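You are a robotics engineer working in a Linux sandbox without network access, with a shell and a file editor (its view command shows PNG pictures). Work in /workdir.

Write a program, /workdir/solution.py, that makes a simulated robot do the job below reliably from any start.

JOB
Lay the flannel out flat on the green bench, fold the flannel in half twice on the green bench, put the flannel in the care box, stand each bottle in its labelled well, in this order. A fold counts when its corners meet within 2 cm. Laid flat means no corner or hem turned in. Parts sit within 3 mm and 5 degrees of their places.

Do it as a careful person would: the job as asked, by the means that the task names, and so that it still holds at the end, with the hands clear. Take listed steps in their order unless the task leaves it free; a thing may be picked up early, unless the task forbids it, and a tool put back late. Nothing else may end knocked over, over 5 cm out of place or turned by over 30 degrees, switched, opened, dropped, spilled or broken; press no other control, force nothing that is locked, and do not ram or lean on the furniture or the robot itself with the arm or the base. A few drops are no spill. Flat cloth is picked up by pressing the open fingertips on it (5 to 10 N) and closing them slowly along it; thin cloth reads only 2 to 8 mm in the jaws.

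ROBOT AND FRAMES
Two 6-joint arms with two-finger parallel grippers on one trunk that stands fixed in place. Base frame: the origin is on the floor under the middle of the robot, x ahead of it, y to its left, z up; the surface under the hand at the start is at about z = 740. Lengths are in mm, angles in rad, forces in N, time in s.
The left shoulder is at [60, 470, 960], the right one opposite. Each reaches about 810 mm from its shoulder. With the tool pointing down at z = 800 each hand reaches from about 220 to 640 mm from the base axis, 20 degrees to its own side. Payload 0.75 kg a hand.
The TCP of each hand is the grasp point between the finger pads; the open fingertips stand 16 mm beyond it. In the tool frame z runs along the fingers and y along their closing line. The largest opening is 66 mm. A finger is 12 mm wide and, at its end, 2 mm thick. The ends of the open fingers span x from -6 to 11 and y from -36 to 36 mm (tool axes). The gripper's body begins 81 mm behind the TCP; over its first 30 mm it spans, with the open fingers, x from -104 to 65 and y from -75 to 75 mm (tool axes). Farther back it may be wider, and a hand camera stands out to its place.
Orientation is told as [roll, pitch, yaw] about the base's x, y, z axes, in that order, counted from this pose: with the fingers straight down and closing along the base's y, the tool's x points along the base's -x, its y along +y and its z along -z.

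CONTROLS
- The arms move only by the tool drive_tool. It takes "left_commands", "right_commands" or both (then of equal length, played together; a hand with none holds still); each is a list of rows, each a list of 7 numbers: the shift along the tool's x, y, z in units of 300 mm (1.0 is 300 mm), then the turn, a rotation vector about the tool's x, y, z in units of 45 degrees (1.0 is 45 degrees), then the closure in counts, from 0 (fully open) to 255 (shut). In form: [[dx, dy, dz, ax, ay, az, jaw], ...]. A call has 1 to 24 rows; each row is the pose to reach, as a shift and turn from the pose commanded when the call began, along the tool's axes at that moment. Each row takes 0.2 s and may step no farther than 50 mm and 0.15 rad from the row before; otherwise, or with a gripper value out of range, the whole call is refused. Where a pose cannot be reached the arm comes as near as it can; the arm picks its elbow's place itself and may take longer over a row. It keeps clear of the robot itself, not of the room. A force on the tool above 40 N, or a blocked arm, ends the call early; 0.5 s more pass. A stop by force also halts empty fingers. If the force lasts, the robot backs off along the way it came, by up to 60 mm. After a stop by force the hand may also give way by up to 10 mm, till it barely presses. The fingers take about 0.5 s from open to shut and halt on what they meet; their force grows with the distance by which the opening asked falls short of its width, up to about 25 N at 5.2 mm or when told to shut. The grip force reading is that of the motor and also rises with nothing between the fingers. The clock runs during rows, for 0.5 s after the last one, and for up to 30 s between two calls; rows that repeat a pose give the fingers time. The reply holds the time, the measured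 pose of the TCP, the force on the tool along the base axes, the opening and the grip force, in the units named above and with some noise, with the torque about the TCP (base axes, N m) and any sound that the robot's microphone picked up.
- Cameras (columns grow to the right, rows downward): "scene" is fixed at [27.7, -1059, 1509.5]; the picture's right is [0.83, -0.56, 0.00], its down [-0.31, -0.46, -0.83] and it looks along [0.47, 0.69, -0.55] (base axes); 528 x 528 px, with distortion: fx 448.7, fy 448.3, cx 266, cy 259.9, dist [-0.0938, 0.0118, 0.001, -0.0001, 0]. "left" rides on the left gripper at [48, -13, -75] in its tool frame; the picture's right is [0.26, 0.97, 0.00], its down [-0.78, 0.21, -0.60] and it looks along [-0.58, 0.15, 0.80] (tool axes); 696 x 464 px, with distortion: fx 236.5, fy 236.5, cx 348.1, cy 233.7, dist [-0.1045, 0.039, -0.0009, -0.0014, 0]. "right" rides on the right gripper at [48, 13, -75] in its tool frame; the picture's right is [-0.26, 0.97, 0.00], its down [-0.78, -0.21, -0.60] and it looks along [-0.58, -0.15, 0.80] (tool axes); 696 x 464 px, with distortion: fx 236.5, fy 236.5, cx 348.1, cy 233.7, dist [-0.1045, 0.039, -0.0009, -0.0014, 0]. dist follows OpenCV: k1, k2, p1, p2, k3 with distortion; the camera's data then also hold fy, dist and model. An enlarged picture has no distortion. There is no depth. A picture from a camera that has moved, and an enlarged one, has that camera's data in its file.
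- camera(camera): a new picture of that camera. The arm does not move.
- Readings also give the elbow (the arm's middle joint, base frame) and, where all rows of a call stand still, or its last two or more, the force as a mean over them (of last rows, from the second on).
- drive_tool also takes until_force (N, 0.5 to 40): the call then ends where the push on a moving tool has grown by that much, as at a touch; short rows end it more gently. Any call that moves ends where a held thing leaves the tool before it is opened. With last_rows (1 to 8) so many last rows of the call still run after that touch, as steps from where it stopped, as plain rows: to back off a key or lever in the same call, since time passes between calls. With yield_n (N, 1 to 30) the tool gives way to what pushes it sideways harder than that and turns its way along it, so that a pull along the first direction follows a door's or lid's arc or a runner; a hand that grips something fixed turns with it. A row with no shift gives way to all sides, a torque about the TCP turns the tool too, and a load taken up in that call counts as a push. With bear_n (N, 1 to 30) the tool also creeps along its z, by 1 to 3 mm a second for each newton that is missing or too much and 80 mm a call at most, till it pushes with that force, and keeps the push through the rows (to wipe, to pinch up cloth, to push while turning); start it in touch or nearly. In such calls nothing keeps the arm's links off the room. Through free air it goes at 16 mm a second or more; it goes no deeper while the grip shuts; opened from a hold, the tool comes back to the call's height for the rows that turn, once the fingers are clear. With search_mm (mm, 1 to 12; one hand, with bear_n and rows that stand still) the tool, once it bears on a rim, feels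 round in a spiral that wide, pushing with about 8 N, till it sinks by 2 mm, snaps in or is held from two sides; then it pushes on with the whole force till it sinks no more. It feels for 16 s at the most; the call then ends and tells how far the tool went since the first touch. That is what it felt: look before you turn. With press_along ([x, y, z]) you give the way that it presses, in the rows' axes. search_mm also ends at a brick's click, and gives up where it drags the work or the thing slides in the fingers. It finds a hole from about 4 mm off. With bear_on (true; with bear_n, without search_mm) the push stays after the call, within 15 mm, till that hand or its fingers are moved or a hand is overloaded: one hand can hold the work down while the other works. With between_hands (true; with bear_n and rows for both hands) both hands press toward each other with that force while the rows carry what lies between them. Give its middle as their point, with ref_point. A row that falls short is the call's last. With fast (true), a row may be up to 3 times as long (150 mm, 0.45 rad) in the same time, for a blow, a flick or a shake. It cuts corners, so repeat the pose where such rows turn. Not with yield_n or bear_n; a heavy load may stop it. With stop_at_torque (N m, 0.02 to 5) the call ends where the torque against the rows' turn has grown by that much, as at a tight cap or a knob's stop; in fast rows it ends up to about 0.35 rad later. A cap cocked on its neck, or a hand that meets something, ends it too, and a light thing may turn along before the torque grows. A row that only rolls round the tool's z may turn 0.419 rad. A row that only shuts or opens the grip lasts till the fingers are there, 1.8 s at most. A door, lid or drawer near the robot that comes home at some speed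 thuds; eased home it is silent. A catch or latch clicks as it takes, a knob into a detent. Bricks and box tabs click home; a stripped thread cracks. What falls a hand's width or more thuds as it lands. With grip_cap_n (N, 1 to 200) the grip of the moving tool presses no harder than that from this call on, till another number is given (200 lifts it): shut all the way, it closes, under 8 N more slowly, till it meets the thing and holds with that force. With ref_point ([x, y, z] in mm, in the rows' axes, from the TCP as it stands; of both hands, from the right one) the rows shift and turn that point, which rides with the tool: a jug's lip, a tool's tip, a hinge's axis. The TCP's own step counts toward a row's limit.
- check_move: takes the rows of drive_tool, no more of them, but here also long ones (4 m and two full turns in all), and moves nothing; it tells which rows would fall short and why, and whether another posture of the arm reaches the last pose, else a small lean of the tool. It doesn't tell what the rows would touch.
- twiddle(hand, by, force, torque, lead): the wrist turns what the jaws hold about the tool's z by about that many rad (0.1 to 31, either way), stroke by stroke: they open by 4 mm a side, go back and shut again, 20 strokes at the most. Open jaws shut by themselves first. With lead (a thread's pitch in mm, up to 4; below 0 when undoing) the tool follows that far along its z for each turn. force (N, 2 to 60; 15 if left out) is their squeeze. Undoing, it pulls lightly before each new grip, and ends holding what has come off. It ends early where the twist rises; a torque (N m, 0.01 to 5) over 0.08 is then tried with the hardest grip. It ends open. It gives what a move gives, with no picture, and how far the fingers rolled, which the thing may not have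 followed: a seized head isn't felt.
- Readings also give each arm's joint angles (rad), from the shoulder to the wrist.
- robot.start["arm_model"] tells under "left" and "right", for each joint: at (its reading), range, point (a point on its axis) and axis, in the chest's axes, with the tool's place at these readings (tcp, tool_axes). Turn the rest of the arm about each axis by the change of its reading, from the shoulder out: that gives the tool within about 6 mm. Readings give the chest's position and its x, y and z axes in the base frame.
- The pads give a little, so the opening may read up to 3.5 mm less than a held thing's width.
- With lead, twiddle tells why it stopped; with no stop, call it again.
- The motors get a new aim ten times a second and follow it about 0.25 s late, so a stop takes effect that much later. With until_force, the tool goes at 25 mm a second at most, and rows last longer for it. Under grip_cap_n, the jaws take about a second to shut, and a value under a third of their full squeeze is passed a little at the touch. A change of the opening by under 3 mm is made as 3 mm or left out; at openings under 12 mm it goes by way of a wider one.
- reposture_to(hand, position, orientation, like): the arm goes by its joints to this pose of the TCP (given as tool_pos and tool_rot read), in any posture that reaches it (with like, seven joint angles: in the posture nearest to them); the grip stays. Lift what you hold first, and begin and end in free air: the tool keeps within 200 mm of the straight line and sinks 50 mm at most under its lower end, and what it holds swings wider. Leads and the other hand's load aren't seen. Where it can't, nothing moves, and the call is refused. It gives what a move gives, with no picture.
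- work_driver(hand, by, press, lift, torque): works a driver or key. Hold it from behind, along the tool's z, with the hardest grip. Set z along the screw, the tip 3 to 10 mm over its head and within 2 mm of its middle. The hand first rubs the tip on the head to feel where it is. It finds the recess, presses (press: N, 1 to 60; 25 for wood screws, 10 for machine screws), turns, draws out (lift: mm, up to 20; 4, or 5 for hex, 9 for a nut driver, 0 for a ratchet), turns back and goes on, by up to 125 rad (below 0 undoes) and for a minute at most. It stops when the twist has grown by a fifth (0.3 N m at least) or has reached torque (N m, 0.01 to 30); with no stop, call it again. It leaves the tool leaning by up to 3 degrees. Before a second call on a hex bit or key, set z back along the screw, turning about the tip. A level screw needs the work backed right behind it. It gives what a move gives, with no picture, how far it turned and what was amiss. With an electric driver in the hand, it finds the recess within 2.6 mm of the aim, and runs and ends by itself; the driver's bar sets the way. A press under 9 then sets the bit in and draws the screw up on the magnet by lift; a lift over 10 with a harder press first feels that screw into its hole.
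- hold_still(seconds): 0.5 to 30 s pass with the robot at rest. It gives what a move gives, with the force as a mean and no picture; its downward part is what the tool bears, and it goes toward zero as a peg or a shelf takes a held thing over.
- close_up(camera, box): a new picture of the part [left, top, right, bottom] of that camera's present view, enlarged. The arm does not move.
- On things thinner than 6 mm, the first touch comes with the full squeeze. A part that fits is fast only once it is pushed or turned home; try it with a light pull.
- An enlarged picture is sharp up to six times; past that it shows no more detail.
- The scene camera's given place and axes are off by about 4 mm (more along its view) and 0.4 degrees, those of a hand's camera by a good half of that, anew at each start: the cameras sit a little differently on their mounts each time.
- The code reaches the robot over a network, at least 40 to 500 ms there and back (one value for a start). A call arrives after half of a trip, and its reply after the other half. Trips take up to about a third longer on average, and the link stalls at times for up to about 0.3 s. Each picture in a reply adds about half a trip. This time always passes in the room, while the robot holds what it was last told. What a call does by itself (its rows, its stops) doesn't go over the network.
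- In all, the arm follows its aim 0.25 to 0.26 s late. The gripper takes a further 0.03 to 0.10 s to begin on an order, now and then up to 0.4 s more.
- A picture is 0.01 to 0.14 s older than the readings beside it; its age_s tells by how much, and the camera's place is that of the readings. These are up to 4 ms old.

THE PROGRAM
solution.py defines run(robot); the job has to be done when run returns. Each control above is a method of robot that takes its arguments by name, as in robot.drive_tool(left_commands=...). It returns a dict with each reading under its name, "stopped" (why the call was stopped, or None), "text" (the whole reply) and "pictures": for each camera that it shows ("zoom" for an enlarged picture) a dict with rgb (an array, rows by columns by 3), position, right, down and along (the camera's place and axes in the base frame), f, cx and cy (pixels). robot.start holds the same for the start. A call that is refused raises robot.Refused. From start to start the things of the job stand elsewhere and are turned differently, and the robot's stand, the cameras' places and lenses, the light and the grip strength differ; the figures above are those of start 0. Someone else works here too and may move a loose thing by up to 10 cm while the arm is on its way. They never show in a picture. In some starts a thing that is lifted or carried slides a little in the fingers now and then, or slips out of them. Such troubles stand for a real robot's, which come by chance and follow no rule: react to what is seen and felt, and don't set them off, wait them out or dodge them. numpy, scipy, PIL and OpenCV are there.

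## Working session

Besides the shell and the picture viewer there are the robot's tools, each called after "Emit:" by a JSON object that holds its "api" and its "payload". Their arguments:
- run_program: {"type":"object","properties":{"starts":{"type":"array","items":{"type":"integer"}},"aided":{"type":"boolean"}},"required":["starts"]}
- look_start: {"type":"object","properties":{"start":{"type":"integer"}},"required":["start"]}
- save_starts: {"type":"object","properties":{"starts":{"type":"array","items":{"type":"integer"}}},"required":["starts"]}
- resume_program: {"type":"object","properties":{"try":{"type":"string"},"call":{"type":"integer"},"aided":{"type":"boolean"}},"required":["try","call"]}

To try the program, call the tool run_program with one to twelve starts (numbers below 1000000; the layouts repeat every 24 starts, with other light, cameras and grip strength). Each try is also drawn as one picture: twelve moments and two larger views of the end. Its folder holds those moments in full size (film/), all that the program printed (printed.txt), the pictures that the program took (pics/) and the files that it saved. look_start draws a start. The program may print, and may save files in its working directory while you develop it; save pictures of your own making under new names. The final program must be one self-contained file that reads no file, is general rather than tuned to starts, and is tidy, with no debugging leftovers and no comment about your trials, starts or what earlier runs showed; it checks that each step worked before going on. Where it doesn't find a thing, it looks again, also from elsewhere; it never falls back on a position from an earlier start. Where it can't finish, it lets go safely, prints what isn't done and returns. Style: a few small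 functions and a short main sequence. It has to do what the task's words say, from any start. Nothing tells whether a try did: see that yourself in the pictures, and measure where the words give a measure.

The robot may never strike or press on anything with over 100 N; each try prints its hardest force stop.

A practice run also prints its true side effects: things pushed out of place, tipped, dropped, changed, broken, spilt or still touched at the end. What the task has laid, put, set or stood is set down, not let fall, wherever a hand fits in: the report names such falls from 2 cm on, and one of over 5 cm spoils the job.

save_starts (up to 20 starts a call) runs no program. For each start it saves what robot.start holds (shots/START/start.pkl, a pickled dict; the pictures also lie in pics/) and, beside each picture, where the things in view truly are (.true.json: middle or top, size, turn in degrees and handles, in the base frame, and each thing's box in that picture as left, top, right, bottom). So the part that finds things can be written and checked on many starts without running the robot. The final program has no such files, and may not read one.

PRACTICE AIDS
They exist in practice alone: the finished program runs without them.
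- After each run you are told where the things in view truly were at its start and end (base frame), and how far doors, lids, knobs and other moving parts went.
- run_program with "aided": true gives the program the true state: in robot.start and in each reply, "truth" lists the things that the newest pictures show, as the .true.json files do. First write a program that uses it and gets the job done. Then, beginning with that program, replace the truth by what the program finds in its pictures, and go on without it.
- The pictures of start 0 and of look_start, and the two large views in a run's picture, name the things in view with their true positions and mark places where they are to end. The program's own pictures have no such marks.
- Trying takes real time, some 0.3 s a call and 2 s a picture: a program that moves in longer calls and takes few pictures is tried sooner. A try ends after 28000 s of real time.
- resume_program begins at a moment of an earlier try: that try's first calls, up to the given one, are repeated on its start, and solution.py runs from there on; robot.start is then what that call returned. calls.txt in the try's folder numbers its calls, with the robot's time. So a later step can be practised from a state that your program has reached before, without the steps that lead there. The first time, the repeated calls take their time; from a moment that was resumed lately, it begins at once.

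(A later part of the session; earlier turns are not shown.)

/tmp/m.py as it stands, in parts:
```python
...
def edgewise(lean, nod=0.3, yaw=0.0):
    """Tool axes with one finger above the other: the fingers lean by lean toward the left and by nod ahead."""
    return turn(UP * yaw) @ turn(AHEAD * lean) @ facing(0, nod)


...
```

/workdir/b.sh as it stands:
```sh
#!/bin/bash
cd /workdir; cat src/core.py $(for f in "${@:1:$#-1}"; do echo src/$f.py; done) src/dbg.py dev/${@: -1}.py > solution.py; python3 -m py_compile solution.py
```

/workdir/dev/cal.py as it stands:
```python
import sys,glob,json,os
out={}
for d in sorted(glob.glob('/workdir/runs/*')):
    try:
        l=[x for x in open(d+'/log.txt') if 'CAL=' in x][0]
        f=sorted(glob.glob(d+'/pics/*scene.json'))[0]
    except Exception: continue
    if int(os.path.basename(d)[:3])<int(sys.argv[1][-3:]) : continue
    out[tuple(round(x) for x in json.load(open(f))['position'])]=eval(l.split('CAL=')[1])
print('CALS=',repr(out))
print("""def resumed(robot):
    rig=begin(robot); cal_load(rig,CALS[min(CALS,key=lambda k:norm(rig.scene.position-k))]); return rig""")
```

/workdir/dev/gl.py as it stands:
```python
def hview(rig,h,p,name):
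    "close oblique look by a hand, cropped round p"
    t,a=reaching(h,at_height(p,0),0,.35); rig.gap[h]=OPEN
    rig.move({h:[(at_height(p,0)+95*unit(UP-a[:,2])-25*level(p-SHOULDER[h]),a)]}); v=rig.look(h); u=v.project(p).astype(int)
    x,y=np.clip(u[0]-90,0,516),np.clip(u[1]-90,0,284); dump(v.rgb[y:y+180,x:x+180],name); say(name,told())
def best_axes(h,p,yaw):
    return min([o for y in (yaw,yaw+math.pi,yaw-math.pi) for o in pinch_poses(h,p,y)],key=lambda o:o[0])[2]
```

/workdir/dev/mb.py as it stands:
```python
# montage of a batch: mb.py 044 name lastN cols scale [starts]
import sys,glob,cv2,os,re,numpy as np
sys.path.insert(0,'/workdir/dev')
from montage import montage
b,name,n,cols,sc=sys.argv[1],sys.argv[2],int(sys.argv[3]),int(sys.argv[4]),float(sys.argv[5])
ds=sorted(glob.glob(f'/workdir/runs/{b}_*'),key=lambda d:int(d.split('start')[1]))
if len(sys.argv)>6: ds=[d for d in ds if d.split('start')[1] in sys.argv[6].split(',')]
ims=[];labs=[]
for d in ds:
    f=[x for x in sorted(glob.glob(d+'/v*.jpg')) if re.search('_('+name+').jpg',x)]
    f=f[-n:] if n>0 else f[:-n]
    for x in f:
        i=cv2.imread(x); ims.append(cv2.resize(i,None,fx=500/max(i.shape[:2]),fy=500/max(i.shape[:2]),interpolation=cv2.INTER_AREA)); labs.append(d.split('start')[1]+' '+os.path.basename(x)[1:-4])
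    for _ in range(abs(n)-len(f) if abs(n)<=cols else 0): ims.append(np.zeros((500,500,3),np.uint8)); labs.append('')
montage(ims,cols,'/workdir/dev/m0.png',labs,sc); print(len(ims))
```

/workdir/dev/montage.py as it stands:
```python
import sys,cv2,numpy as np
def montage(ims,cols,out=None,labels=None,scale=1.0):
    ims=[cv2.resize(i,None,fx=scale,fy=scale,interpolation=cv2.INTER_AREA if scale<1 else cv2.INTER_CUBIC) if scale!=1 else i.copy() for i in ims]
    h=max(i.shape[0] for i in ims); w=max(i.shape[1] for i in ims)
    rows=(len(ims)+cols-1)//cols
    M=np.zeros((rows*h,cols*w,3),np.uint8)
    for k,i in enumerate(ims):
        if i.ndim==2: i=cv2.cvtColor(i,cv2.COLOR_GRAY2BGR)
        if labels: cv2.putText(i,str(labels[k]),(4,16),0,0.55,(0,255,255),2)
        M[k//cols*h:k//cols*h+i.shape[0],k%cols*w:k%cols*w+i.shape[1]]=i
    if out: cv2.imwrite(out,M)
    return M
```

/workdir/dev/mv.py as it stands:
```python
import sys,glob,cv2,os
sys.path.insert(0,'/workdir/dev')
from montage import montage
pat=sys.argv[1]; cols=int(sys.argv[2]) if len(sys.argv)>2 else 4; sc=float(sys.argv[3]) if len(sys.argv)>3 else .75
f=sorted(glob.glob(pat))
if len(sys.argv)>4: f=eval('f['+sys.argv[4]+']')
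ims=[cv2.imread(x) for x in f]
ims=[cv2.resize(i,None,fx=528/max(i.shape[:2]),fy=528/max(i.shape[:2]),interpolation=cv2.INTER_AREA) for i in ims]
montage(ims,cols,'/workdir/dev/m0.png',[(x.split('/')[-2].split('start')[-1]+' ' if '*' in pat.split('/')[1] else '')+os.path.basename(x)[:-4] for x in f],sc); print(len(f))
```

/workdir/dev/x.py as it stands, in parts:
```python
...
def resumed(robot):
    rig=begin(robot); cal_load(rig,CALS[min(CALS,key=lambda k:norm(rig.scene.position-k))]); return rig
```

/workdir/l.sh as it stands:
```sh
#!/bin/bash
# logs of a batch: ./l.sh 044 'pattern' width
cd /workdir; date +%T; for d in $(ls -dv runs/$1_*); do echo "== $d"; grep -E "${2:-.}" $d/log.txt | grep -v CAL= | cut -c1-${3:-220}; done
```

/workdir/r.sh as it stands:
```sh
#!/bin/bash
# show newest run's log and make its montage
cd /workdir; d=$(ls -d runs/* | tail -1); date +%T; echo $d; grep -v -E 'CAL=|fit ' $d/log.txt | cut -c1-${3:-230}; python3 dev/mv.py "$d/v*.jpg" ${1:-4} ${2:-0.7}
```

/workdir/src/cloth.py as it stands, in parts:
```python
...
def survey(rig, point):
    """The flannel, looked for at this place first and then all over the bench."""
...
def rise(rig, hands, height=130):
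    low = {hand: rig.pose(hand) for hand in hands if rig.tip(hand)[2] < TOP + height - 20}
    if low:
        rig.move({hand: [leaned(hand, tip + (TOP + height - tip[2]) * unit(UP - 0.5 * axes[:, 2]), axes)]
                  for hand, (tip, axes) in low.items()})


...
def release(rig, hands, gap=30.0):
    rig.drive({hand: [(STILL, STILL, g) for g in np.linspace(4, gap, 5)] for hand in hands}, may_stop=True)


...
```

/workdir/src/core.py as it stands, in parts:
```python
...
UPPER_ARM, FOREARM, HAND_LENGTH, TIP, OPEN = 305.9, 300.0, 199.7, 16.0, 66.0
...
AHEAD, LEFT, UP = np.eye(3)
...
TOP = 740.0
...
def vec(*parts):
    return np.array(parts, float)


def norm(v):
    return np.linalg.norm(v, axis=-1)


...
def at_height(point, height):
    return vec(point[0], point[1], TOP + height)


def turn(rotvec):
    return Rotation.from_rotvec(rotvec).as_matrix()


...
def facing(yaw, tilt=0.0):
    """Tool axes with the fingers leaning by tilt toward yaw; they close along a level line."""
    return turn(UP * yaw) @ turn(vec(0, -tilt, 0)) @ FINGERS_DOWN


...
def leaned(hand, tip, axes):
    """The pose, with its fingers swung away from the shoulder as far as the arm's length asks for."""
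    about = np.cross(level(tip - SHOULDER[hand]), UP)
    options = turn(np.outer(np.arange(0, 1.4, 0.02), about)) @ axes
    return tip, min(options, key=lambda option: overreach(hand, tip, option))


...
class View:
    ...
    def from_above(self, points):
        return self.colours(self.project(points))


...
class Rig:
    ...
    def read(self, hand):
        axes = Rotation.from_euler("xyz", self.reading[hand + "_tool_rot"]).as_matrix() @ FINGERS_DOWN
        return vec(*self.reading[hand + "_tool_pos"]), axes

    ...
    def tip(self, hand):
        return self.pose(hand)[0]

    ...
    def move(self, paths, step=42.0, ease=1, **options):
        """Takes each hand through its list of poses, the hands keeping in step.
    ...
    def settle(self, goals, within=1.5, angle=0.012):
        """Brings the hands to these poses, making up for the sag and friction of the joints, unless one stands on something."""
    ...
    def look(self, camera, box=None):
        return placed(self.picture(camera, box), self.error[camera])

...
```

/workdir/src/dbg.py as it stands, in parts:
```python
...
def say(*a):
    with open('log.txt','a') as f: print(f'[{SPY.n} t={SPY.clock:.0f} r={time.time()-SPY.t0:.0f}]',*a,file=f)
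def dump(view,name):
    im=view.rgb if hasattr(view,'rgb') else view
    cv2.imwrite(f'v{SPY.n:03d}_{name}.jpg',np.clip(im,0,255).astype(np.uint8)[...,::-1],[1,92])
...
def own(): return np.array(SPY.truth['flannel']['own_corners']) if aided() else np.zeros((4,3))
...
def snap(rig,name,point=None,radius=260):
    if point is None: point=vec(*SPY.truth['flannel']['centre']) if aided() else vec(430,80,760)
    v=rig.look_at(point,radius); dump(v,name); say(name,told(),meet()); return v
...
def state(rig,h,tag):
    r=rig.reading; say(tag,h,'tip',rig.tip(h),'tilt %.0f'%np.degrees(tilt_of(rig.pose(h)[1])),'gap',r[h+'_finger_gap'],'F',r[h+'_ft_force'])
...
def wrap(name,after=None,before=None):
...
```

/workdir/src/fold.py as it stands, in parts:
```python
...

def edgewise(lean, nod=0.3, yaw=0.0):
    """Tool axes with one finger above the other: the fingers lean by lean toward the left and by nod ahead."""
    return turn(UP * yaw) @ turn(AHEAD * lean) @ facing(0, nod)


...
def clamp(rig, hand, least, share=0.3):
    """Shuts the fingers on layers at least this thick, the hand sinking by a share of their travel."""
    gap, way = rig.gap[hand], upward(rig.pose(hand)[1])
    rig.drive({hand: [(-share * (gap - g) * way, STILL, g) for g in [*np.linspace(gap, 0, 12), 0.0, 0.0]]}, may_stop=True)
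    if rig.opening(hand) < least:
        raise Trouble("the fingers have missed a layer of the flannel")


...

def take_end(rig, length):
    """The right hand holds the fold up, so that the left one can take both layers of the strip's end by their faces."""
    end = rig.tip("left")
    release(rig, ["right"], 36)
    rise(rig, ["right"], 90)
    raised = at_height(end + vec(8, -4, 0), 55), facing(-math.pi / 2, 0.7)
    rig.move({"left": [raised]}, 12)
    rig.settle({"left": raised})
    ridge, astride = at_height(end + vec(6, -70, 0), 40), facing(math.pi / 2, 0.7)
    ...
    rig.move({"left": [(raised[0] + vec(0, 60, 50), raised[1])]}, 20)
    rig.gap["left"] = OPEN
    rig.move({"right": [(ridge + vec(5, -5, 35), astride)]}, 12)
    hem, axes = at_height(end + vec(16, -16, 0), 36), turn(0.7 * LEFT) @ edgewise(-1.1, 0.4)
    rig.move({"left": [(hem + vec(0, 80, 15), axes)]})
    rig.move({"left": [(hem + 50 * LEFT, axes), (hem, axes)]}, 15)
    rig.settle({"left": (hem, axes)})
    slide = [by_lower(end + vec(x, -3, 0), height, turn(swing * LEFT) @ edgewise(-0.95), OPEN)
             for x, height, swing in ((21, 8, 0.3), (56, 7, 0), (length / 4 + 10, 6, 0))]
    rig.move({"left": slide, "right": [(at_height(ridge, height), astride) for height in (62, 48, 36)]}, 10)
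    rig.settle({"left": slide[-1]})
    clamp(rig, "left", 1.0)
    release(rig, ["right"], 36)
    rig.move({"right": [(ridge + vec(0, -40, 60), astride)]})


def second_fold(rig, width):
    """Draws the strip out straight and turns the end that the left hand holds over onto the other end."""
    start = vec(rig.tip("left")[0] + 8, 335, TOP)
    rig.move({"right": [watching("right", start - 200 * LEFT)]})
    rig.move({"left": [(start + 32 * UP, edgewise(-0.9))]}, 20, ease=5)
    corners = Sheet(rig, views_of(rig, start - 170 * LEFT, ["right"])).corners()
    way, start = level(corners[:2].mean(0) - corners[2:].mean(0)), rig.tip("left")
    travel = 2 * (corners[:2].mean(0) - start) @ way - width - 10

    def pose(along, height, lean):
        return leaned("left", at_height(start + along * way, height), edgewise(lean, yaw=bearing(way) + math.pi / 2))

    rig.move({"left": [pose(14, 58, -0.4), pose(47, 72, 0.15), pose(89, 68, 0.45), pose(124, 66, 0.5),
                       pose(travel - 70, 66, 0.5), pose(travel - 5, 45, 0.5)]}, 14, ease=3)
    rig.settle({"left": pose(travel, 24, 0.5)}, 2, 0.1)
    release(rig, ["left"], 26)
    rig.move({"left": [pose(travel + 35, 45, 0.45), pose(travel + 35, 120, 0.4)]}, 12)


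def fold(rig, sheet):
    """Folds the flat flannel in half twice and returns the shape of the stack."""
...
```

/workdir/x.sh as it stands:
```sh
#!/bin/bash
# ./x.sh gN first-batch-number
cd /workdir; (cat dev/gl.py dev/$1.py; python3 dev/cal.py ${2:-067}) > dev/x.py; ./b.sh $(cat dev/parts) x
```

```bash
cd /workdir; ./r.sh 5 0.6 200 | grep -v WRIST
```

```text
19:42:33
runs/070_start44
[16 t=339 r=58] clamp right 2.1
[25 t=361 r=123] clamp left 2.3
[28 t=365 r=135] end_taken [[445, 178, 752], [450, -100, 741], [445, -102, 742], [438, 180, 748]] open 0.48 top 777.0 [5, 8, 278, 280, 280, 282]
[28 t=365 r=135] gaps [2.3, 35.6]
[32 t=376 r=175] Am [[460, 228, 826], [446, 74, 742], [441, 73, 742], [465, 239, 826]] open 0.35 top 838.0 [5, 12, 176, 177, 186, 188]
[36 t=383 r=196] A [[461, 82, 775], [445, 73, 743], [441, 73, 742], [463, 89, 774]] open 0.25 top 789.0 [4, 7, 37, 39, 40, 42]
[40 t=394 r=225] Bm [[470, 252, 814], [444, 73, 742], [440, 72, 742], [456, 281, 810]] open 0.36 top 823.0 [4, 32, 195, 196, 219, 220]
[43 t=399 r=241] B [[466, 96, 775], [443, 73, 742], [439, 72, 743], [467, 100, 772]] open 0.27 top 790.0 [4, 5, 46, 47, 48, 49]
[47 t=411 r=284] Cm [[466, 221, 822], [441, 74, 742], [437, 73, 743], [469, 222, 819]] open 0.35 top 833.0 [4, 4, 169, 169, 170, 170]
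[50 t=416 r=304] C [[465, 90, 769], [440, 70, 742], [436, 70, 743], [472, 102, 771]] open 0.27 top 788.0 [4, 14, 42, 44, 54, 56]
[54 t=427 r=338] Dm [[476, 258, 831], [441, 73, 742], [438, 73, 742], [470, 278, 820]] open 0.35 top 837.0 [3, 24, 208, 209, 221, 222]
[57 t=432 r=355] D [[473, 91, 771], [441, 73, 742], [437, 72, 743], [476, 99, 771]] open 0.27 top 789.0 [4, 9, 47, 49, 52, 55]
9
```

View /workdir/dev/m0.png

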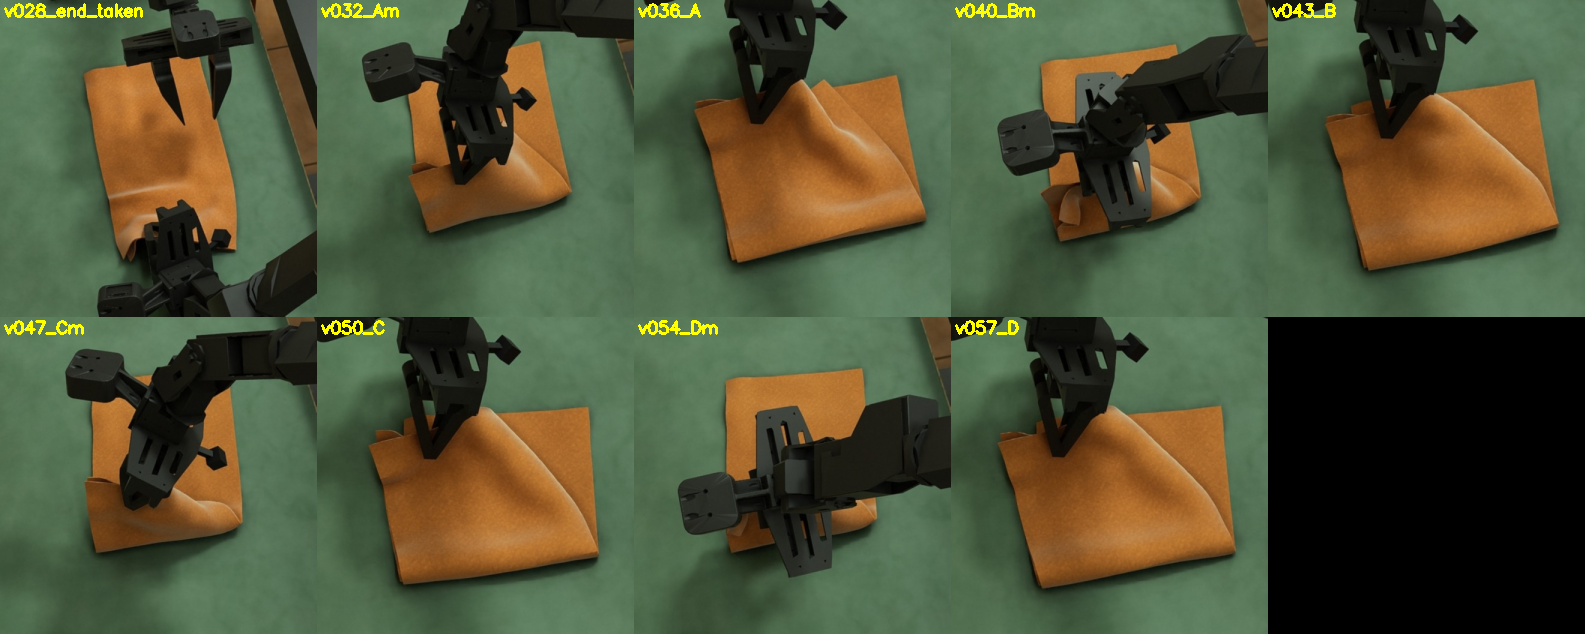

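```bash
cd /workdir; python3 - <<'E'
p='src/fold.py'; s=open(p).read()
s=s.replace("((21, 8, 0.3), (56, 7, 0), (length / 4 + 10, 6, 0))]","((18, 9, 0.3), (40, 8, 0), (length / 4 - 14, 7, 0))]")
s=s.replace("""    rig.settle({"left": slide[-1]})
    clamp(rig, "left", 1.0)""","""    rig.settle({"left": slide[-1]}, 3, 0.05)
    clamp(rig, "left", 1.0)""")
open(p,'w').write(s)
E
cat > dev/g36.py <<'E'
def run(robot):
    rig=resumed(robot)
    try:
        c=own(); w=np.sort(norm(c[:,None]-c)[np.triu_indices(4,1)])[2:].mean(); w=293 if w<304 else 312
        take_end(rig,605-w); state(rig,'left','taken'); second_fold(rig,w); survey(rig, rig.tip("left") + 60 * LEFT)
    except Trouble:
        snap(rig,'trouble',rig.tip('left'),120)
E
./x.sh g36 067
```

```text
(no output)
```

Emit:
{"api": "resume_program", "payload": {"try": "067_start44", "call": 178, "aided": true}}

```text
start 44: the program ran to its end; ended at 360 s after 25 calls; force stops 0; side effects: ck flannel is still touched; picture: runs/071_start44/film.png
truly, at the start (base frame, mm): flannel middle [374.0, 155.0, 759.0], its own corners [[452.0, 127.0, 741.0], [392.0, 50.0, 742.0], [314.0, 143.0, 741.0], [475.0, 264.0, 748.0]], 30% lying open; green bench top [498.0, -80.0, 740.0], turned -90.0 degrees; care box top [368.0, -344.0, 744.0], turned -90.0 degrees; polish bottle middle [747.0, -301.0, 791.0], turned -159.0 degrees; oil bottle middle [559.0, -325.0, 785.0], turned -60.0 degrees; care box middle [368.0, -370.0, 756.0], turned -90.0 degrees
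truly, at the end (base frame, mm): flannel middle [381.0, 34.0, 748.0], its own corners [[441.0, 188.0, 741.0], [456.0, -104.0, 741.0], [452.0, -105.0, 742.0], [433.0, 188.0, 741.0]], 42% lying open; green bench top [498.0, -80.0, 740.0], turned -90.0 degrees; care box top [368.0, -344.0, 744.0], turned -90.0 degrees; polish bottle middle [545.0, -446.0, 791.0], turned -119.0 degrees; oil bottle middle [559.0, -325.0, 785.0], turned -60.0 degrees; blue plug middle [416.0, 590.0, 747.0], turned -90.0 degrees
```

Emit:
{"api": "resume_program", "payload": {"try": "067_start25", "call": 178, "aided": true}}

```text
start 25: the program ran to its end; ended at 282 s after 21 calls; force stops 1, the hardest at 40 N; side effects: ck flannel is still touched; picture: runs/072_start25/film.png
truly, at the start (base frame, mm): flannel middle [423.0, 139.0, 761.0], its own corners [[462.0, 102.0, 741.0], [398.0, 39.0, 748.0], [372.0, 92.0, 751.0], [474.0, 277.0, 744.0]], 28% lying open; green bench top [498.0, -80.0, 740.0], turned -90.0 degrees; care box top [368.0, -344.0, 744.0], turned -90.0 degrees; polish bottle middle [543.0, -327.0, 791.0], turned -174.0 degrees; oil bottle middle [656.0, -238.0, 785.0], turned -60.0 degrees; care box middle [368.0, -370.0, 756.0], turned -90.0 degrees
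truly, at the end (base frame, mm): flannel middle [375.0, 37.0, 749.0], its own corners [[441.0, 185.0, 742.0], [449.0, -108.0, 742.0], [443.0, -106.0, 741.0], [436.0, 189.0, 741.0]], 44% lying open; green bench top [498.0, -80.0, 740.0], turned -90.0 degrees; care box top [368.0, -344.0, 744.0], turned -90.0 degrees; polish bottle middle [543.0, -327.0, 791.0], turned -174.0 degrees; oil bottle middle [547.0, -449.0, 785.0], turned -76.0 degrees; blue plug middle [416.0, 590.0, 747.0], turned -90.0 degrees
```

```bash
cd /workdir; ./l.sh '07[12]' . 200 | grep -v WRIST; python3 dev/mb.py '07[12]' 'end_taken|fold2|survey|trouble' -3 3 0.8
```

```text
19:47:20
== runs/071_start44
[12 t=334 r=47] clamp right 2.2
[24 t=360 r=104] TROUBLE the fingers have missed a layer of the flannel
[25 t=360 r=105] trouble [[441, 188, 741], [456, -104, 741], [452, -105, 742], [433, 188, 741]] open 0.42 top 805.0 [4, 8, 292, 293, 293, 294]
== runs/072_start25
[11 t=266 r=43] clamp right 2.2
[20 t=281 r=76] STOP stopped in row 10 (left hand): the force on the tool passed its limit at 40 N (the readings are from after the stop); the commande
[20 t=281 r=76] TROUBLE stopped in row 10 (left hand): the force on the tool passed its limit at 40 N (the readings are from after the stop); the commanded pose is now the measured one
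[21 t=281 r=77] trouble [[441, 185, 742], [449, -108, 742], [443, -106, 741], [436, 189, 741]] open 0.44 top 807.0 [6, 6, 291, 293, 295, 297]
6
```

View /workdir/dev/m0.png

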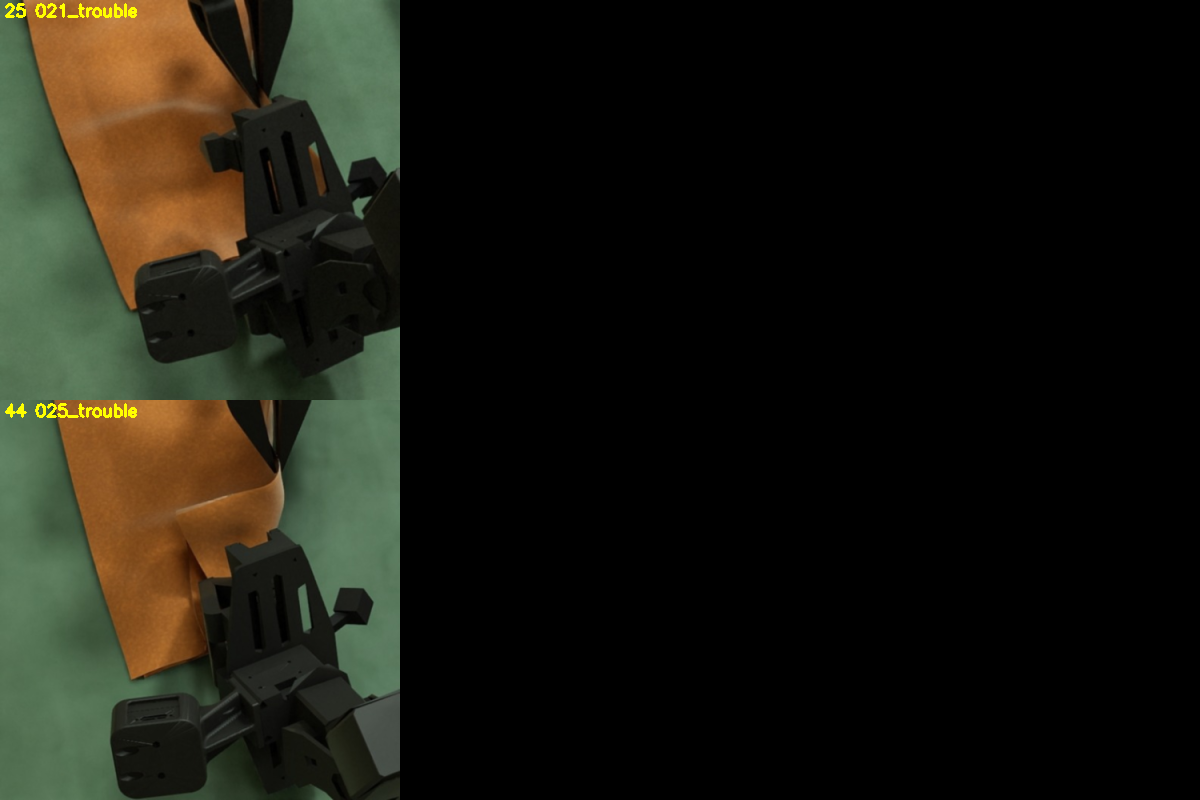

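```bash
cd /workdir; ls -t dev/g*.py | tr '\n' ' '; ls runs | sed -n '/^048/,/^066/p' | tr '\n' ' '; for f in g3 g5 g10; do echo "#### $f"; cut -c1-200 dev/$f.py | head -48; done
```

```text
dev/g36.py dev/g37.py dev/g35.py dev/g34.py dev/g33.py dev/g32.py dev/g31.py dev/g30.py dev/g12.py dev/g11.py dev/g10.py dev/g5.py dev/gl.py dev/g4.py dev/g3.py dev/g2.py dev/g1.py 048_start4 049_start4 050_start4 051_start10 052_start10 053_start10 054_start0 054_start10 054_start11 054_start13 054_start19 054_start2 054_start21 054_start4 054_start5 054_start6 054_start8 054_start9 055_start10 056_start4 057_start0 057_start10 057_start11 057_start13 057_start19 057_start2 057_start21 057_start4 057_start5 057_start6 057_start8 057_start9 058_start2 059_start10 059_start15 059_start23 059_start3 060_start10 060_start15 060_start23 060_start3 061_start10 061_start15 061_start23 061_start3 062_start3 063_start3 064_start3 065_start3 066_start3 #### g3
def lv(rig,p,name):
    "zoomed look by the left hand"
    v=rig.look('left'); u=v.project(p).astype(int); v=rig.look('left',[u[0]-48,u[1]-40,u[0]+48,u[1]+40]); dump(v.rgb[::-1,::-1],name); say(name,own()[1],'tip',rig.tip('right'))
def run(robot):
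    rig=begin(robot); cal_load(rig,CAL); k=vec(585.5,-122,740); out=unit(vec(1,-1,0)); h='right'
    rig.move({'left':[(vec(500,160,800),facing(-1.25,.7))]})
    p=k-60*out; A=best_axes(h,p,bearing(out)+math.pi/2); side=np.cross(out,UP)
    pinch(rig,{h:(p,A)},42); lv(rig,k-30*out,'pinched'); t=rig.tip(h)
    def at(d,z,r): return leaned(h,at_height(t+d*out,z),turn(side*r)@A)
    rig.move({h:[at(0,40,.3),at(0,52,.85)]},10); lv(rig,k-30*out,'rolled')
    rig.move({h:[at(-12,30,.85)]},8); lv(rig,k-30*out,'mid')
    rig.move({h:[at(-28,16,.8)]},8); lv(rig,k-30*out,'down')
    rig.move({h:[at(-30,14,0)]},8); lv(rig,k-30*out,'back')
    rig.bear({h:[(Z0,Z0,g) for g in [0]*8+[*np.linspace(4,30,8)]]},4); lv(rig,k-30*out,'opened')
    rise(rig,[h],80); lv(rig,k-30*out,'free'); say(told())
#### g5
def lv(rig,h,p,name):
    "zoomed look by a hand"
    v=rig.look(h); u=np.clip(v.project(p).astype(int),[49,41],[646,422]); v=rig.look(h,[u[0]-48,u[1]-40,u[0]+48,u[1]+40]); dump(v.rgb[::-1,::-1],name); c=own(); say(name,c[norm(c-p).argmin()],'tip',ri
def run(robot):
    rig=begin(robot); cal_load(rig,CAL); s=survey(rig,vec(470,0,740)); c=s.corners(); miss=s.missing(c)
    for n in (0,2):
        k=c[n]; t=time.time(); h,(p,A),(a,B)=plan_wipe(s,k,miss[n]+26); o=OTHER[h]; out=level(k-p); say('plan',h,p,a,time.time()-t)
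        pin(rig,o,a,B); lv(rig,o,k,'before'); stand(rig,{h:(p,A)},0)
        rig.bear({h:[(Z0,Z0,0)]*8+[(out*d,Z0,0) for d in np.linspace(3,30,10)]},2); lv(rig,o,k,'half')
        rig.bear({h:[(out*d,Z0,0) for d in np.linspace(3,40,12)]},2); lv(rig,o,k,'end')
        rise(rig,[h],80); lv(rig,o,k,'free'); rise(rig,HANDS); rig.move({x:[watching(x,s.middle)] for x in HANDS}); snap(rig,'s',k,60)
    survey(rig,vec(470,0,740))
#### g10
def sweep(rig, hand, corner, way, depth, roll, force=4):
    start=corner-depth*way
    axes=best_axes(hand,start+30*way,bearing(way)+math.pi/2)
    axes=turn(roll*np.cross(way,UP))@axes
    stand(rig,{hand:(start,axes)},0.0); state(rig,hand,'stood')
    gaps=[0.0]*9+[*np.linspace(4,66,13)]+[66.]*2
    rig.bear({hand:[(unit(way+roll*UP)*g/2,STILL,g) for g in gaps]},force); state(rig,hand,'swept')
    t,a=rig.pose(hand); say('roll now',round(float(a[2,1]*np.sign(a[:,1]@way)),3))
    snap(rig,'during',corner,90)
    rise(rig,[hand])
def run(robot):
    rig=begin(robot); cal_load(rig,CAL)
    sheet=survey(rig,vec(490,0,TOP)); c=sheet.corners()
    for k in flaws(sheet):
        hand='left' if c[k][1]>sheet.middle[1] else 'right'
        hview(rig,hand,c[k],'before')
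        sweep(rig,hand,c[k],unit(c[k]-sheet.middle),66,0.05)
        hview(rig,hand,c[k],'after')
        rig.move({hand:[watching(hand,sheet.middle)]})
    survey(rig,sheet.middle)
```

```bash
cd /workdir; ls -tr dev/*.py | xargs grep -l -E "astride|edgewise|ridge" | tr '\n' ' '; echo; ls -tr dev/*.py | tr '\n' ' '; echo; for f in $(ls -tr dev/e*.py | xargs grep -l -E "astride|ridge" | head -2); do echo "#### $f"; cut -c1-220 $f | head -40; done
```

```text
dev/e25.py dev/e26.py dev/g31.py dev/g32.py dev/g33.py dev/g34.py dev/g37.py 
dev/montage.py dev/a1.py dev/e1.py dev/a2.py dev/a3.py dev/lib.py dev/kin.py dev/a4.py dev/a5.py dev/lib2.py dev/e2.py dev/mv.py dev/a6.py dev/e3.py dev/a7.py dev/a10.py dev/a8.py dev/a9.py dev/a11.py dev/tab.py dev/e4.py dev/off.py dev/e5.py dev/e6.py dev/e7.py dev/e8.py dev/e9.py dev/t1.py dev/t2.py dev/e10.py dev/e12.py dev/e11.py dev/t3.py dev/e13.py dev/t4.py dev/e15.py dev/e14.py dev/e16.py dev/e17.py dev/e18.py dev/e19.py dev/e20.py dev/e21.py dev/e22.py dev/e23.py dev/e24.py dev/e25.py dev/t5.py dev/fl.py dev/e26.py dev/e28.py dev/e27.py dev/e29.py dev/e30.py dev/e31.py dev/e32.py dev/off2.py dev/t6.py dev/t7.py dev/cloth_v1.py dev/dbg_v1.py dev/t8.py dev/mb.py dev/g1.py dev/wr.py dev/ears.py dev/g2.py dev/g3.py dev/g4.py dev/gl.py dev/g5.py dev/f1.py dev/g10.py dev/g11.py dev/g12.py dev/o20.py dev/b1.py dev/g30.py dev/g31.py dev/g32.py dev/g33.py dev/g34.py dev/w1.py dev/lv.py dev/g35.py dev/cal.py dev/g37.py dev/g36.py dev/x.py 
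#### dev/e25.py
def run(robot):
    rig=begin(robot); cal_load(rig,CAL)
    c=quad(survey(rig,vec(500,60,740))); say(c[:,:2].tolist())
    fold1k(rig,c,40); snap(rig,'fold1',None,200); meet()
    opening(rig,['right'],36); rise(rig,['right'],90); snap(rig,'one',None,200); meet()
    t=rig.tip('left'); say('left tip',t)
    l=(at_height(t+vec(8,-4,0),55),facing(-math.pi/2,.7)); rig.move({'left':[l]},12); rig.settle({'left':l}); snap(rig,'raised',at_height(t,30),130); meet()
    r=(at_height(t+vec(6,-70,0),40),facing(math.pi/2,.7)); rig.gap['right']=50
    rig.move({'right':[(r[0]+vec(0,-50,65),r[1])]}); dump(rig.look('right'),'cam')
    rig.move({'right':[r]},15); rig.settle({'right':r}); dump(rig.look('right'),'cam'); snap(rig,'astride',at_height(t,30),130)
    rig.drive({'right':[(Z0,Z0,g) for g in np.linspace(50,0,8)]+[(Z0,Z0,0)]*2},may_stop=True); say(gaps(rig)); dump(rig.look('right'),'cam'); snap(rig,'taken',at_height(t,30),130); meet()
    opening(rig,['left'],36); rig.move({'left':[(l[0]+vec(0,60,50),l[1])]},20)
    L=sideways(-Y,.95,'left'); rig.gap['left']=50
    rig.move({'left':[(at_height(t+vec(50,90,0),70),L)]}); snap(rig,'ready',at_height(t,30),130); dump(rig.look('left'),'lcam'); meet()
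    rig.move({'right':[(r[0]+vec(0,0,35),turn(-Y*.4)@r[1])]},12); snap(rig,'up',at_height(t,30),130); dump(rig.look('left'),'lcam'); meet()
#### dev/e26.py
def run(robot):
    rig=begin(robot); cal_load(rig,CAL); t=vec(324,184.5,765); rig.gap['right']=0; rig.gap['left']=66
    r,ra=rig.pose('right'); say('r',r)
    rig.move({'right':[(at_height(r+vec(5,-5,0),75),ra)]},12)
    g=(at_height(t+vec(16,-16,0),36),hemax(.7,-1.1))
    rig.move({'left':[(g[0]+vec(0,80,15),g[1])]}); snap(rig,'up',at_height(t,30),130); dump(rig.look('left'),'lcam'); meet()
    rig.move({'left':[(g[0]+vec(0,50,0),g[1]),g]},15); rig.settle({'left':g}); dump(rig.look('left'),'lcam'); snap(rig,'astride',at_height(t,30),130)
    shut(rig,'left',66); say(gaps(rig)); dump(rig.look('left'),'lcam'); snap(rig,'taken',at_height(t,30),130); meet()
    rig.move({'right':[(at_height(r+vec(0,0,0),35),ra)],'left':[(at_height(t+vec(55,-5,0),42),hemax(0,-.9))]},12); snap(rig,'flat',at_height(t,30),130); meet()
    opening(rig,['right'],36); rig.move({'right':[(at_height(r+vec(0,-40,0),100),ra),watching('right',vec(390,100,740))]}); snap(rig,'alone',None,200); meet()
    rig.move({'left':[(at_height(vec(388,340,0),32),hemax(0,-.9))]},20,ease=5); snap(rig,'dragged',None,200); dump(rig.look('left'),'lcam'); dump(rig.look('right'),'rcam'); meet(); state(rig,'left','held')
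```

```bash
cd /workdir; cat > dev/g38.py <<'E'
def profile(rig,end,name,y=22):
    xs,zs=np.arange(-50,190,.5),np.arange(150,-10,-.5)
    P=np.stack(np.broadcast_arrays(end[0]+xs[None,:],end[1]+y,TOP+zs[:,None]),-1)
    im=rig.look('left').from_above(P).copy()
    for x in range(-50,190,50): cv2.line(im,(int((x+50)*2),0),(int((x+50)*2),320),(255,255,255) if x==0 else (90,90,200),1)
    for z in (0,50,100): cv2.line(im,(0,(150-z)*2),(480,(150-z)*2),(90,90,200),1)
    dump(im,name)
def run(robot):
    rig=resumed(robot)
    end = rig.tip("left"); say('end',end)
    release(rig, ["right"], 36)
    rise(rig, ["right"], 90)
    raised = at_height(end + vec(8, -4, 0), 55), facing(-math.pi / 2, 0.7)
    rig.move({"left": [raised]}, 12)
    rig.settle({"left": raised})
    ridge, astride = at_height(end + vec(6, -45, 0), 44), facing(math.pi / 2, 0.7)
    rig.gap["right"] = 50
    rig.move({"right": [(ridge + vec(0, -50, 65), astride)]})
    rig.move({"right": [(ridge, astride)]}, 15)
    rig.settle({"right": (ridge, astride)},2.5,.05)
    clamp(rig, "right", 1.0, 0.0)
    release(rig, ["left"], 36)
    rig.move({"left": [(raised[0] + vec(0, 60, 50), raised[1])]}, 20)
    rig.gap["left"] = OPEN
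    hem, axes = at_height(end + vec(70, 0, 0), 45), turn(0.9 * LEFT) @ edgewise(-1.25, 0.55)
    rig.move({"left": [(hem + vec(0, 110, 15), axes)]}); state(rig,'left','ready'); say(rig.reading['left_joint angles'])
    for dx,h,sw in ((25,85,.3),(40,105,.3),(45,125,.2)):
        rig.move({"right": [leaned('right',at_height(ridge+dx*X,h), turn(-sw*LEFT)@astride)]}, 12); state(rig,'right','up')
        profile(rig,end,'p'); snap(rig,'s',at_height(end+vec(60,-40,0),40),150)
E
./x.sh g38 067
```

```text
(no output)
```

Emit:
{"api": "resume_program", "payload": {"try": "067_start44", "call": 178, "aided": true}}

```text
start 44: the program ran to its end; ended at 351 s after 23 calls; force stops 0; side effects: ck flannel is still touched; picture: runs/073_start44/film.png
truly, at the start (base frame, mm): flannel middle [374.0, 155.0, 759.0], its own corners [[452.0, 127.0, 741.0], [392.0, 50.0, 742.0], [314.0, 143.0, 741.0], [475.0, 264.0, 748.0]], 30% lying open; green bench top [498.0, -80.0, 740.0], turned -90.0 degrees; care box top [368.0, -344.0, 744.0], turned -90.0 degrees; polish bottle middle [747.0, -301.0, 791.0], turned -159.0 degrees; oil bottle middle [559.0, -325.0, 785.0], turned -60.0 degrees; care box middle [368.0, -370.0, 756.0], turned -90.0 degrees
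truly, at the end (base frame, mm): flannel middle [385.0, 52.0, 777.0], its own corners [[392.0, 193.0, 741.0], [442.0, -85.0, 741.0], [437.0, -85.0, 742.0], [383.0, 184.0, 741.0]], 33% lying open; green bench top [498.0, -80.0, 740.0], turned -90.0 degrees; care box top [368.0, -344.0, 744.0], turned -90.0 degrees; polish bottle middle [545.0, -446.0, 791.0], turned -119.0 degrees; oil bottle middle [559.0, -325.0, 785.0], turned -60.0 degrees; blue plug middle [416.0, 590.0, 747.0], turned -90.0 degrees; blue lead middle [299.0, 650.0, 743.0]
```

```bash
cd /workdir; ./r.sh 2 0.8 200 | grep -v WRIST
```

```text
19:52:03
runs/073_start44
[1 t=313 r=3] end [325.3 160.  764.2]
[11 t=333 r=42] clamp right 2.2
[14 t=342 r=68] ready left tip [393.1 269.7 806.8] tilt 55 gap 65.7 F [-2.6, 1.1, 3.0]
[14 t=342 r=68] [0.04, 0.456, 0.0, 2.264, 1.524, 0.942, -0.297]
[15 t=344 r=73] up right tip [356.2 111.  809.4] tilt 41 gap 2.2 F [7.6, 11.2, -6.1]
[17 t=344 r=79] s [[443, 190, 741], [460, -106, 741], [456, -107, 742], [437, 189, 741]] open 0.42 top 825.0 [4, 6, 296, 296, 297, 297]
[18 t=347 r=84] up right tip [367.4 113.9 839.7] tilt 43 gap 2.2 F [0.0, 2.3, -7.3]
[20 t=347 r=88] s [[436, 197, 741], [452, -99, 741], [447, -99, 742], [432, 195, 741]] open 0.38 top 856.0 [4, 5, 294, 295, 296, 296]
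[21 t=350 r=93] up right tip [374.8 115.4 865. ] tilt 42 gap 2.2 F [0.7, 3.7, -6.9]
[23 t=350 r=96] s [[393, 193, 741], [442, -85, 741], [437, -85, 742], [384, 184, 741]] open 0.33 top 882.0 [5, 13, 274, 275, 281, 282]
6
```

View /workdir/dev/m0.png

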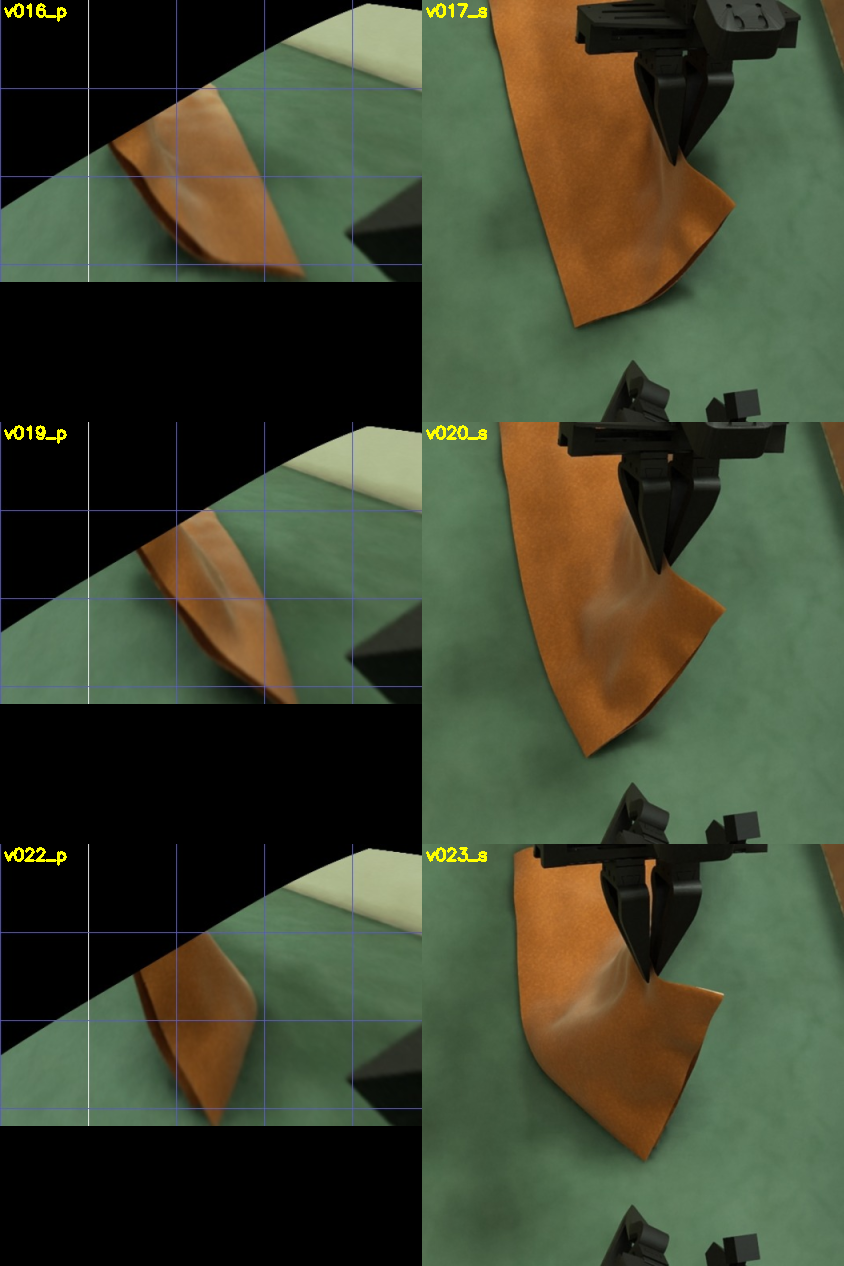

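```bash
cd /workdir; python3 - <<'E'
import re
p='src/fold.py'; s=open(p).read()
a=s.index("def take_end"); b=s.index("def second_fold")
s=s[:a]+'''def take_end(rig):
    """The right hand holds the fold up, so that the left one can take both layers of the strip's end by their faces."""
    end = at_height(rig.tip("left"), 0)
    release(rig, ["right"], 36)
    rise(rig, ["right"], 90)

    def pinching(x, y, height):
        return end + vec(x, y, height), facing(-math.pi / 2, 0.7)

    def astride(x, y, height, swing=0.0):
        return leaned("right", end + vec(x, y, height), turn(-swing * LEFT) @ facing(math.pi / 2, 0.7))

    def at_hem(x, y, height, swing=0.85, lean=-1.25):
        return end + vec(x, y, height), turn(swing * LEFT) @ edgewise(lean)

    rig.gap["right"] = 50
    rig.move({"left": [pinching(8, -4, 55)]}, 12)
    rig.move({"right": [astride(6, -95, 110)]})
    rig.move({"right": [astride(6, -45, 44)], "left": [pinching(8, -4, 55)]}, 15)
    rig.settle({"right": astride(6, -45, 44), "left": pinching(8, -4, 55)}, 3, 0.05)
    clamp(rig, "right", 1.0, 0.0)
    release(rig, ["left"], 36)
    rig.move({"left": [pinching(8, 56, 105)]}, 20)
    rig.gap["left"] = OPEN
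    rig.move({"left": [at_hem(60, 100, 65)]})
    rig.move({"right": [astride(46, -45, 103, 0.3)], "left": [at_hem(60, 70, 50)]}, 12)
    rig.settle({"right": astride(46, -45, 103, 0.3), "left": at_hem(60, 60, 46)}, 3, 0.05)
    rig.move({"left": [at_hem(60, 2, 45)]}, 12)
    clamp(rig, "left", 1.0, 0.0)
    rig.move({"left": [at_hem(62, 2, 32, 0, -0.95)], "right": [astride(6, -45, 34)]}, 10)
    release(rig, ["right"], 36)
    rig.move({"right": [astride(6, -85, 100)]})


'''+s[b:]
s=s.replace("def edgewise(lean, nod=0.3,","def edgewise(lean, nod=0.5,").replace("take_end(rig, length)","take_end(rig)")
open(p,'w').write(s)
E
cat > dev/g36.py <<'E'
wrap('clamp',lambda r,rig,h,*a: h=='left' and (snap(rig,'clamped',rig.tip(h),130),state(rig,h,'cl')),lambda rig,h,*a: h=='left' and dump(rig.look('left'),'lcam'))
def run(robot):
    rig=resumed(robot)
    try:
        c=own(); w=np.sort(norm(c[:,None]-c)[np.triu_indices(4,1)])[2:].mean(); w=293 if w<304 else 312
        take_end(rig); state(rig,'left','taken'); second_fold(rig,w); survey(rig, rig.tip("left") + 60 * LEFT)
    except Trouble:
        snap(rig,'trouble',rig.tip('left'),120)
E
./x.sh g36 067
```

```text
(no output)
```

Emit:
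{"api": "resume_program", "payload": {"try": "067_start44", "call": 178, "aided": true}}

```text
start 44: the program ran to its end; ended at 399 s after 46 calls; force stops 0; side effects: none; picture: runs/074_start44/film.png
truly, at the start (base frame, mm): flannel middle [374.0, 155.0, 759.0], its own corners [[452.0, 127.0, 741.0], [392.0, 50.0, 742.0], [314.0, 143.0, 741.0], [475.0, 264.0, 748.0]], 30% lying open; green bench top [498.0, -80.0, 740.0], turned -90.0 degrees; care box top [368.0, -344.0, 744.0], turned -90.0 degrees; polish bottle middle [747.0, -301.0, 791.0], turned -159.0 degrees; oil bottle middle [559.0, -325.0, 785.0], turned -60.0 degrees; care box middle [368.0, -370.0, 756.0], turned -90.0 degrees
truly, at the end (base frame, mm): flannel middle [404.0, 202.0, 742.0], its own corners [[478.0, 352.0, 741.0], [477.0, 56.0, 742.0], [472.0, 53.0, 742.0], [479.0, 348.0, 741.0]], 51% lying open; green bench top [498.0, -80.0, 740.0], turned -90.0 degrees; care box top [368.0, -344.0, 744.0], turned -90.0 degrees; polish bottle middle [545.0, -446.0, 791.0], turned -119.0 degrees; oil bottle middle [559.0, -325.0, 785.0], turned -60.0 degrees; care box middle [368.0, -370.0, 756.0], turned -90.0 degrees
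```

Emit:
{"api": "resume_program", "payload": {"try": "067_start25", "call": 178, "aided": true}}

```text
start 25: the program ran to its end; ended at 305 s after 46 calls; force stops 0; side effects: none; picture: runs/075_start25/film.png
truly, at the start (base frame, mm): flannel middle [423.0, 139.0, 761.0], its own corners [[462.0, 102.0, 741.0], [398.0, 39.0, 748.0], [372.0, 92.0, 751.0], [474.0, 277.0, 744.0]], 28% lying open; green bench top [498.0, -80.0, 740.0], turned -90.0 degrees; care box top [368.0, -344.0, 744.0], turned -90.0 degrees; polish bottle middle [543.0, -327.0, 791.0], turned -174.0 degrees; oil bottle middle [656.0, -238.0, 785.0], turned -60.0 degrees; care box middle [368.0, -370.0, 756.0], turned -90.0 degrees
truly, at the end (base frame, mm): flannel middle [395.0, 196.0, 742.0], its own corners [[462.0, 346.0, 745.0], [475.0, 52.0, 742.0], [469.0, 52.0, 741.0], [464.0, 346.0, 741.0]], 51% lying open; green bench top [498.0, -80.0, 740.0], turned -90.0 degrees; care box top [368.0, -344.0, 744.0], turned -90.0 degrees; polish bottle middle [543.0, -327.0, 791.0], turned -174.0 degrees; oil bottle middle [547.0, -449.0, 785.0], turned -76.0 degrees; care box middle [368.0, -370.0, 756.0], turned -90.0 degrees
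```

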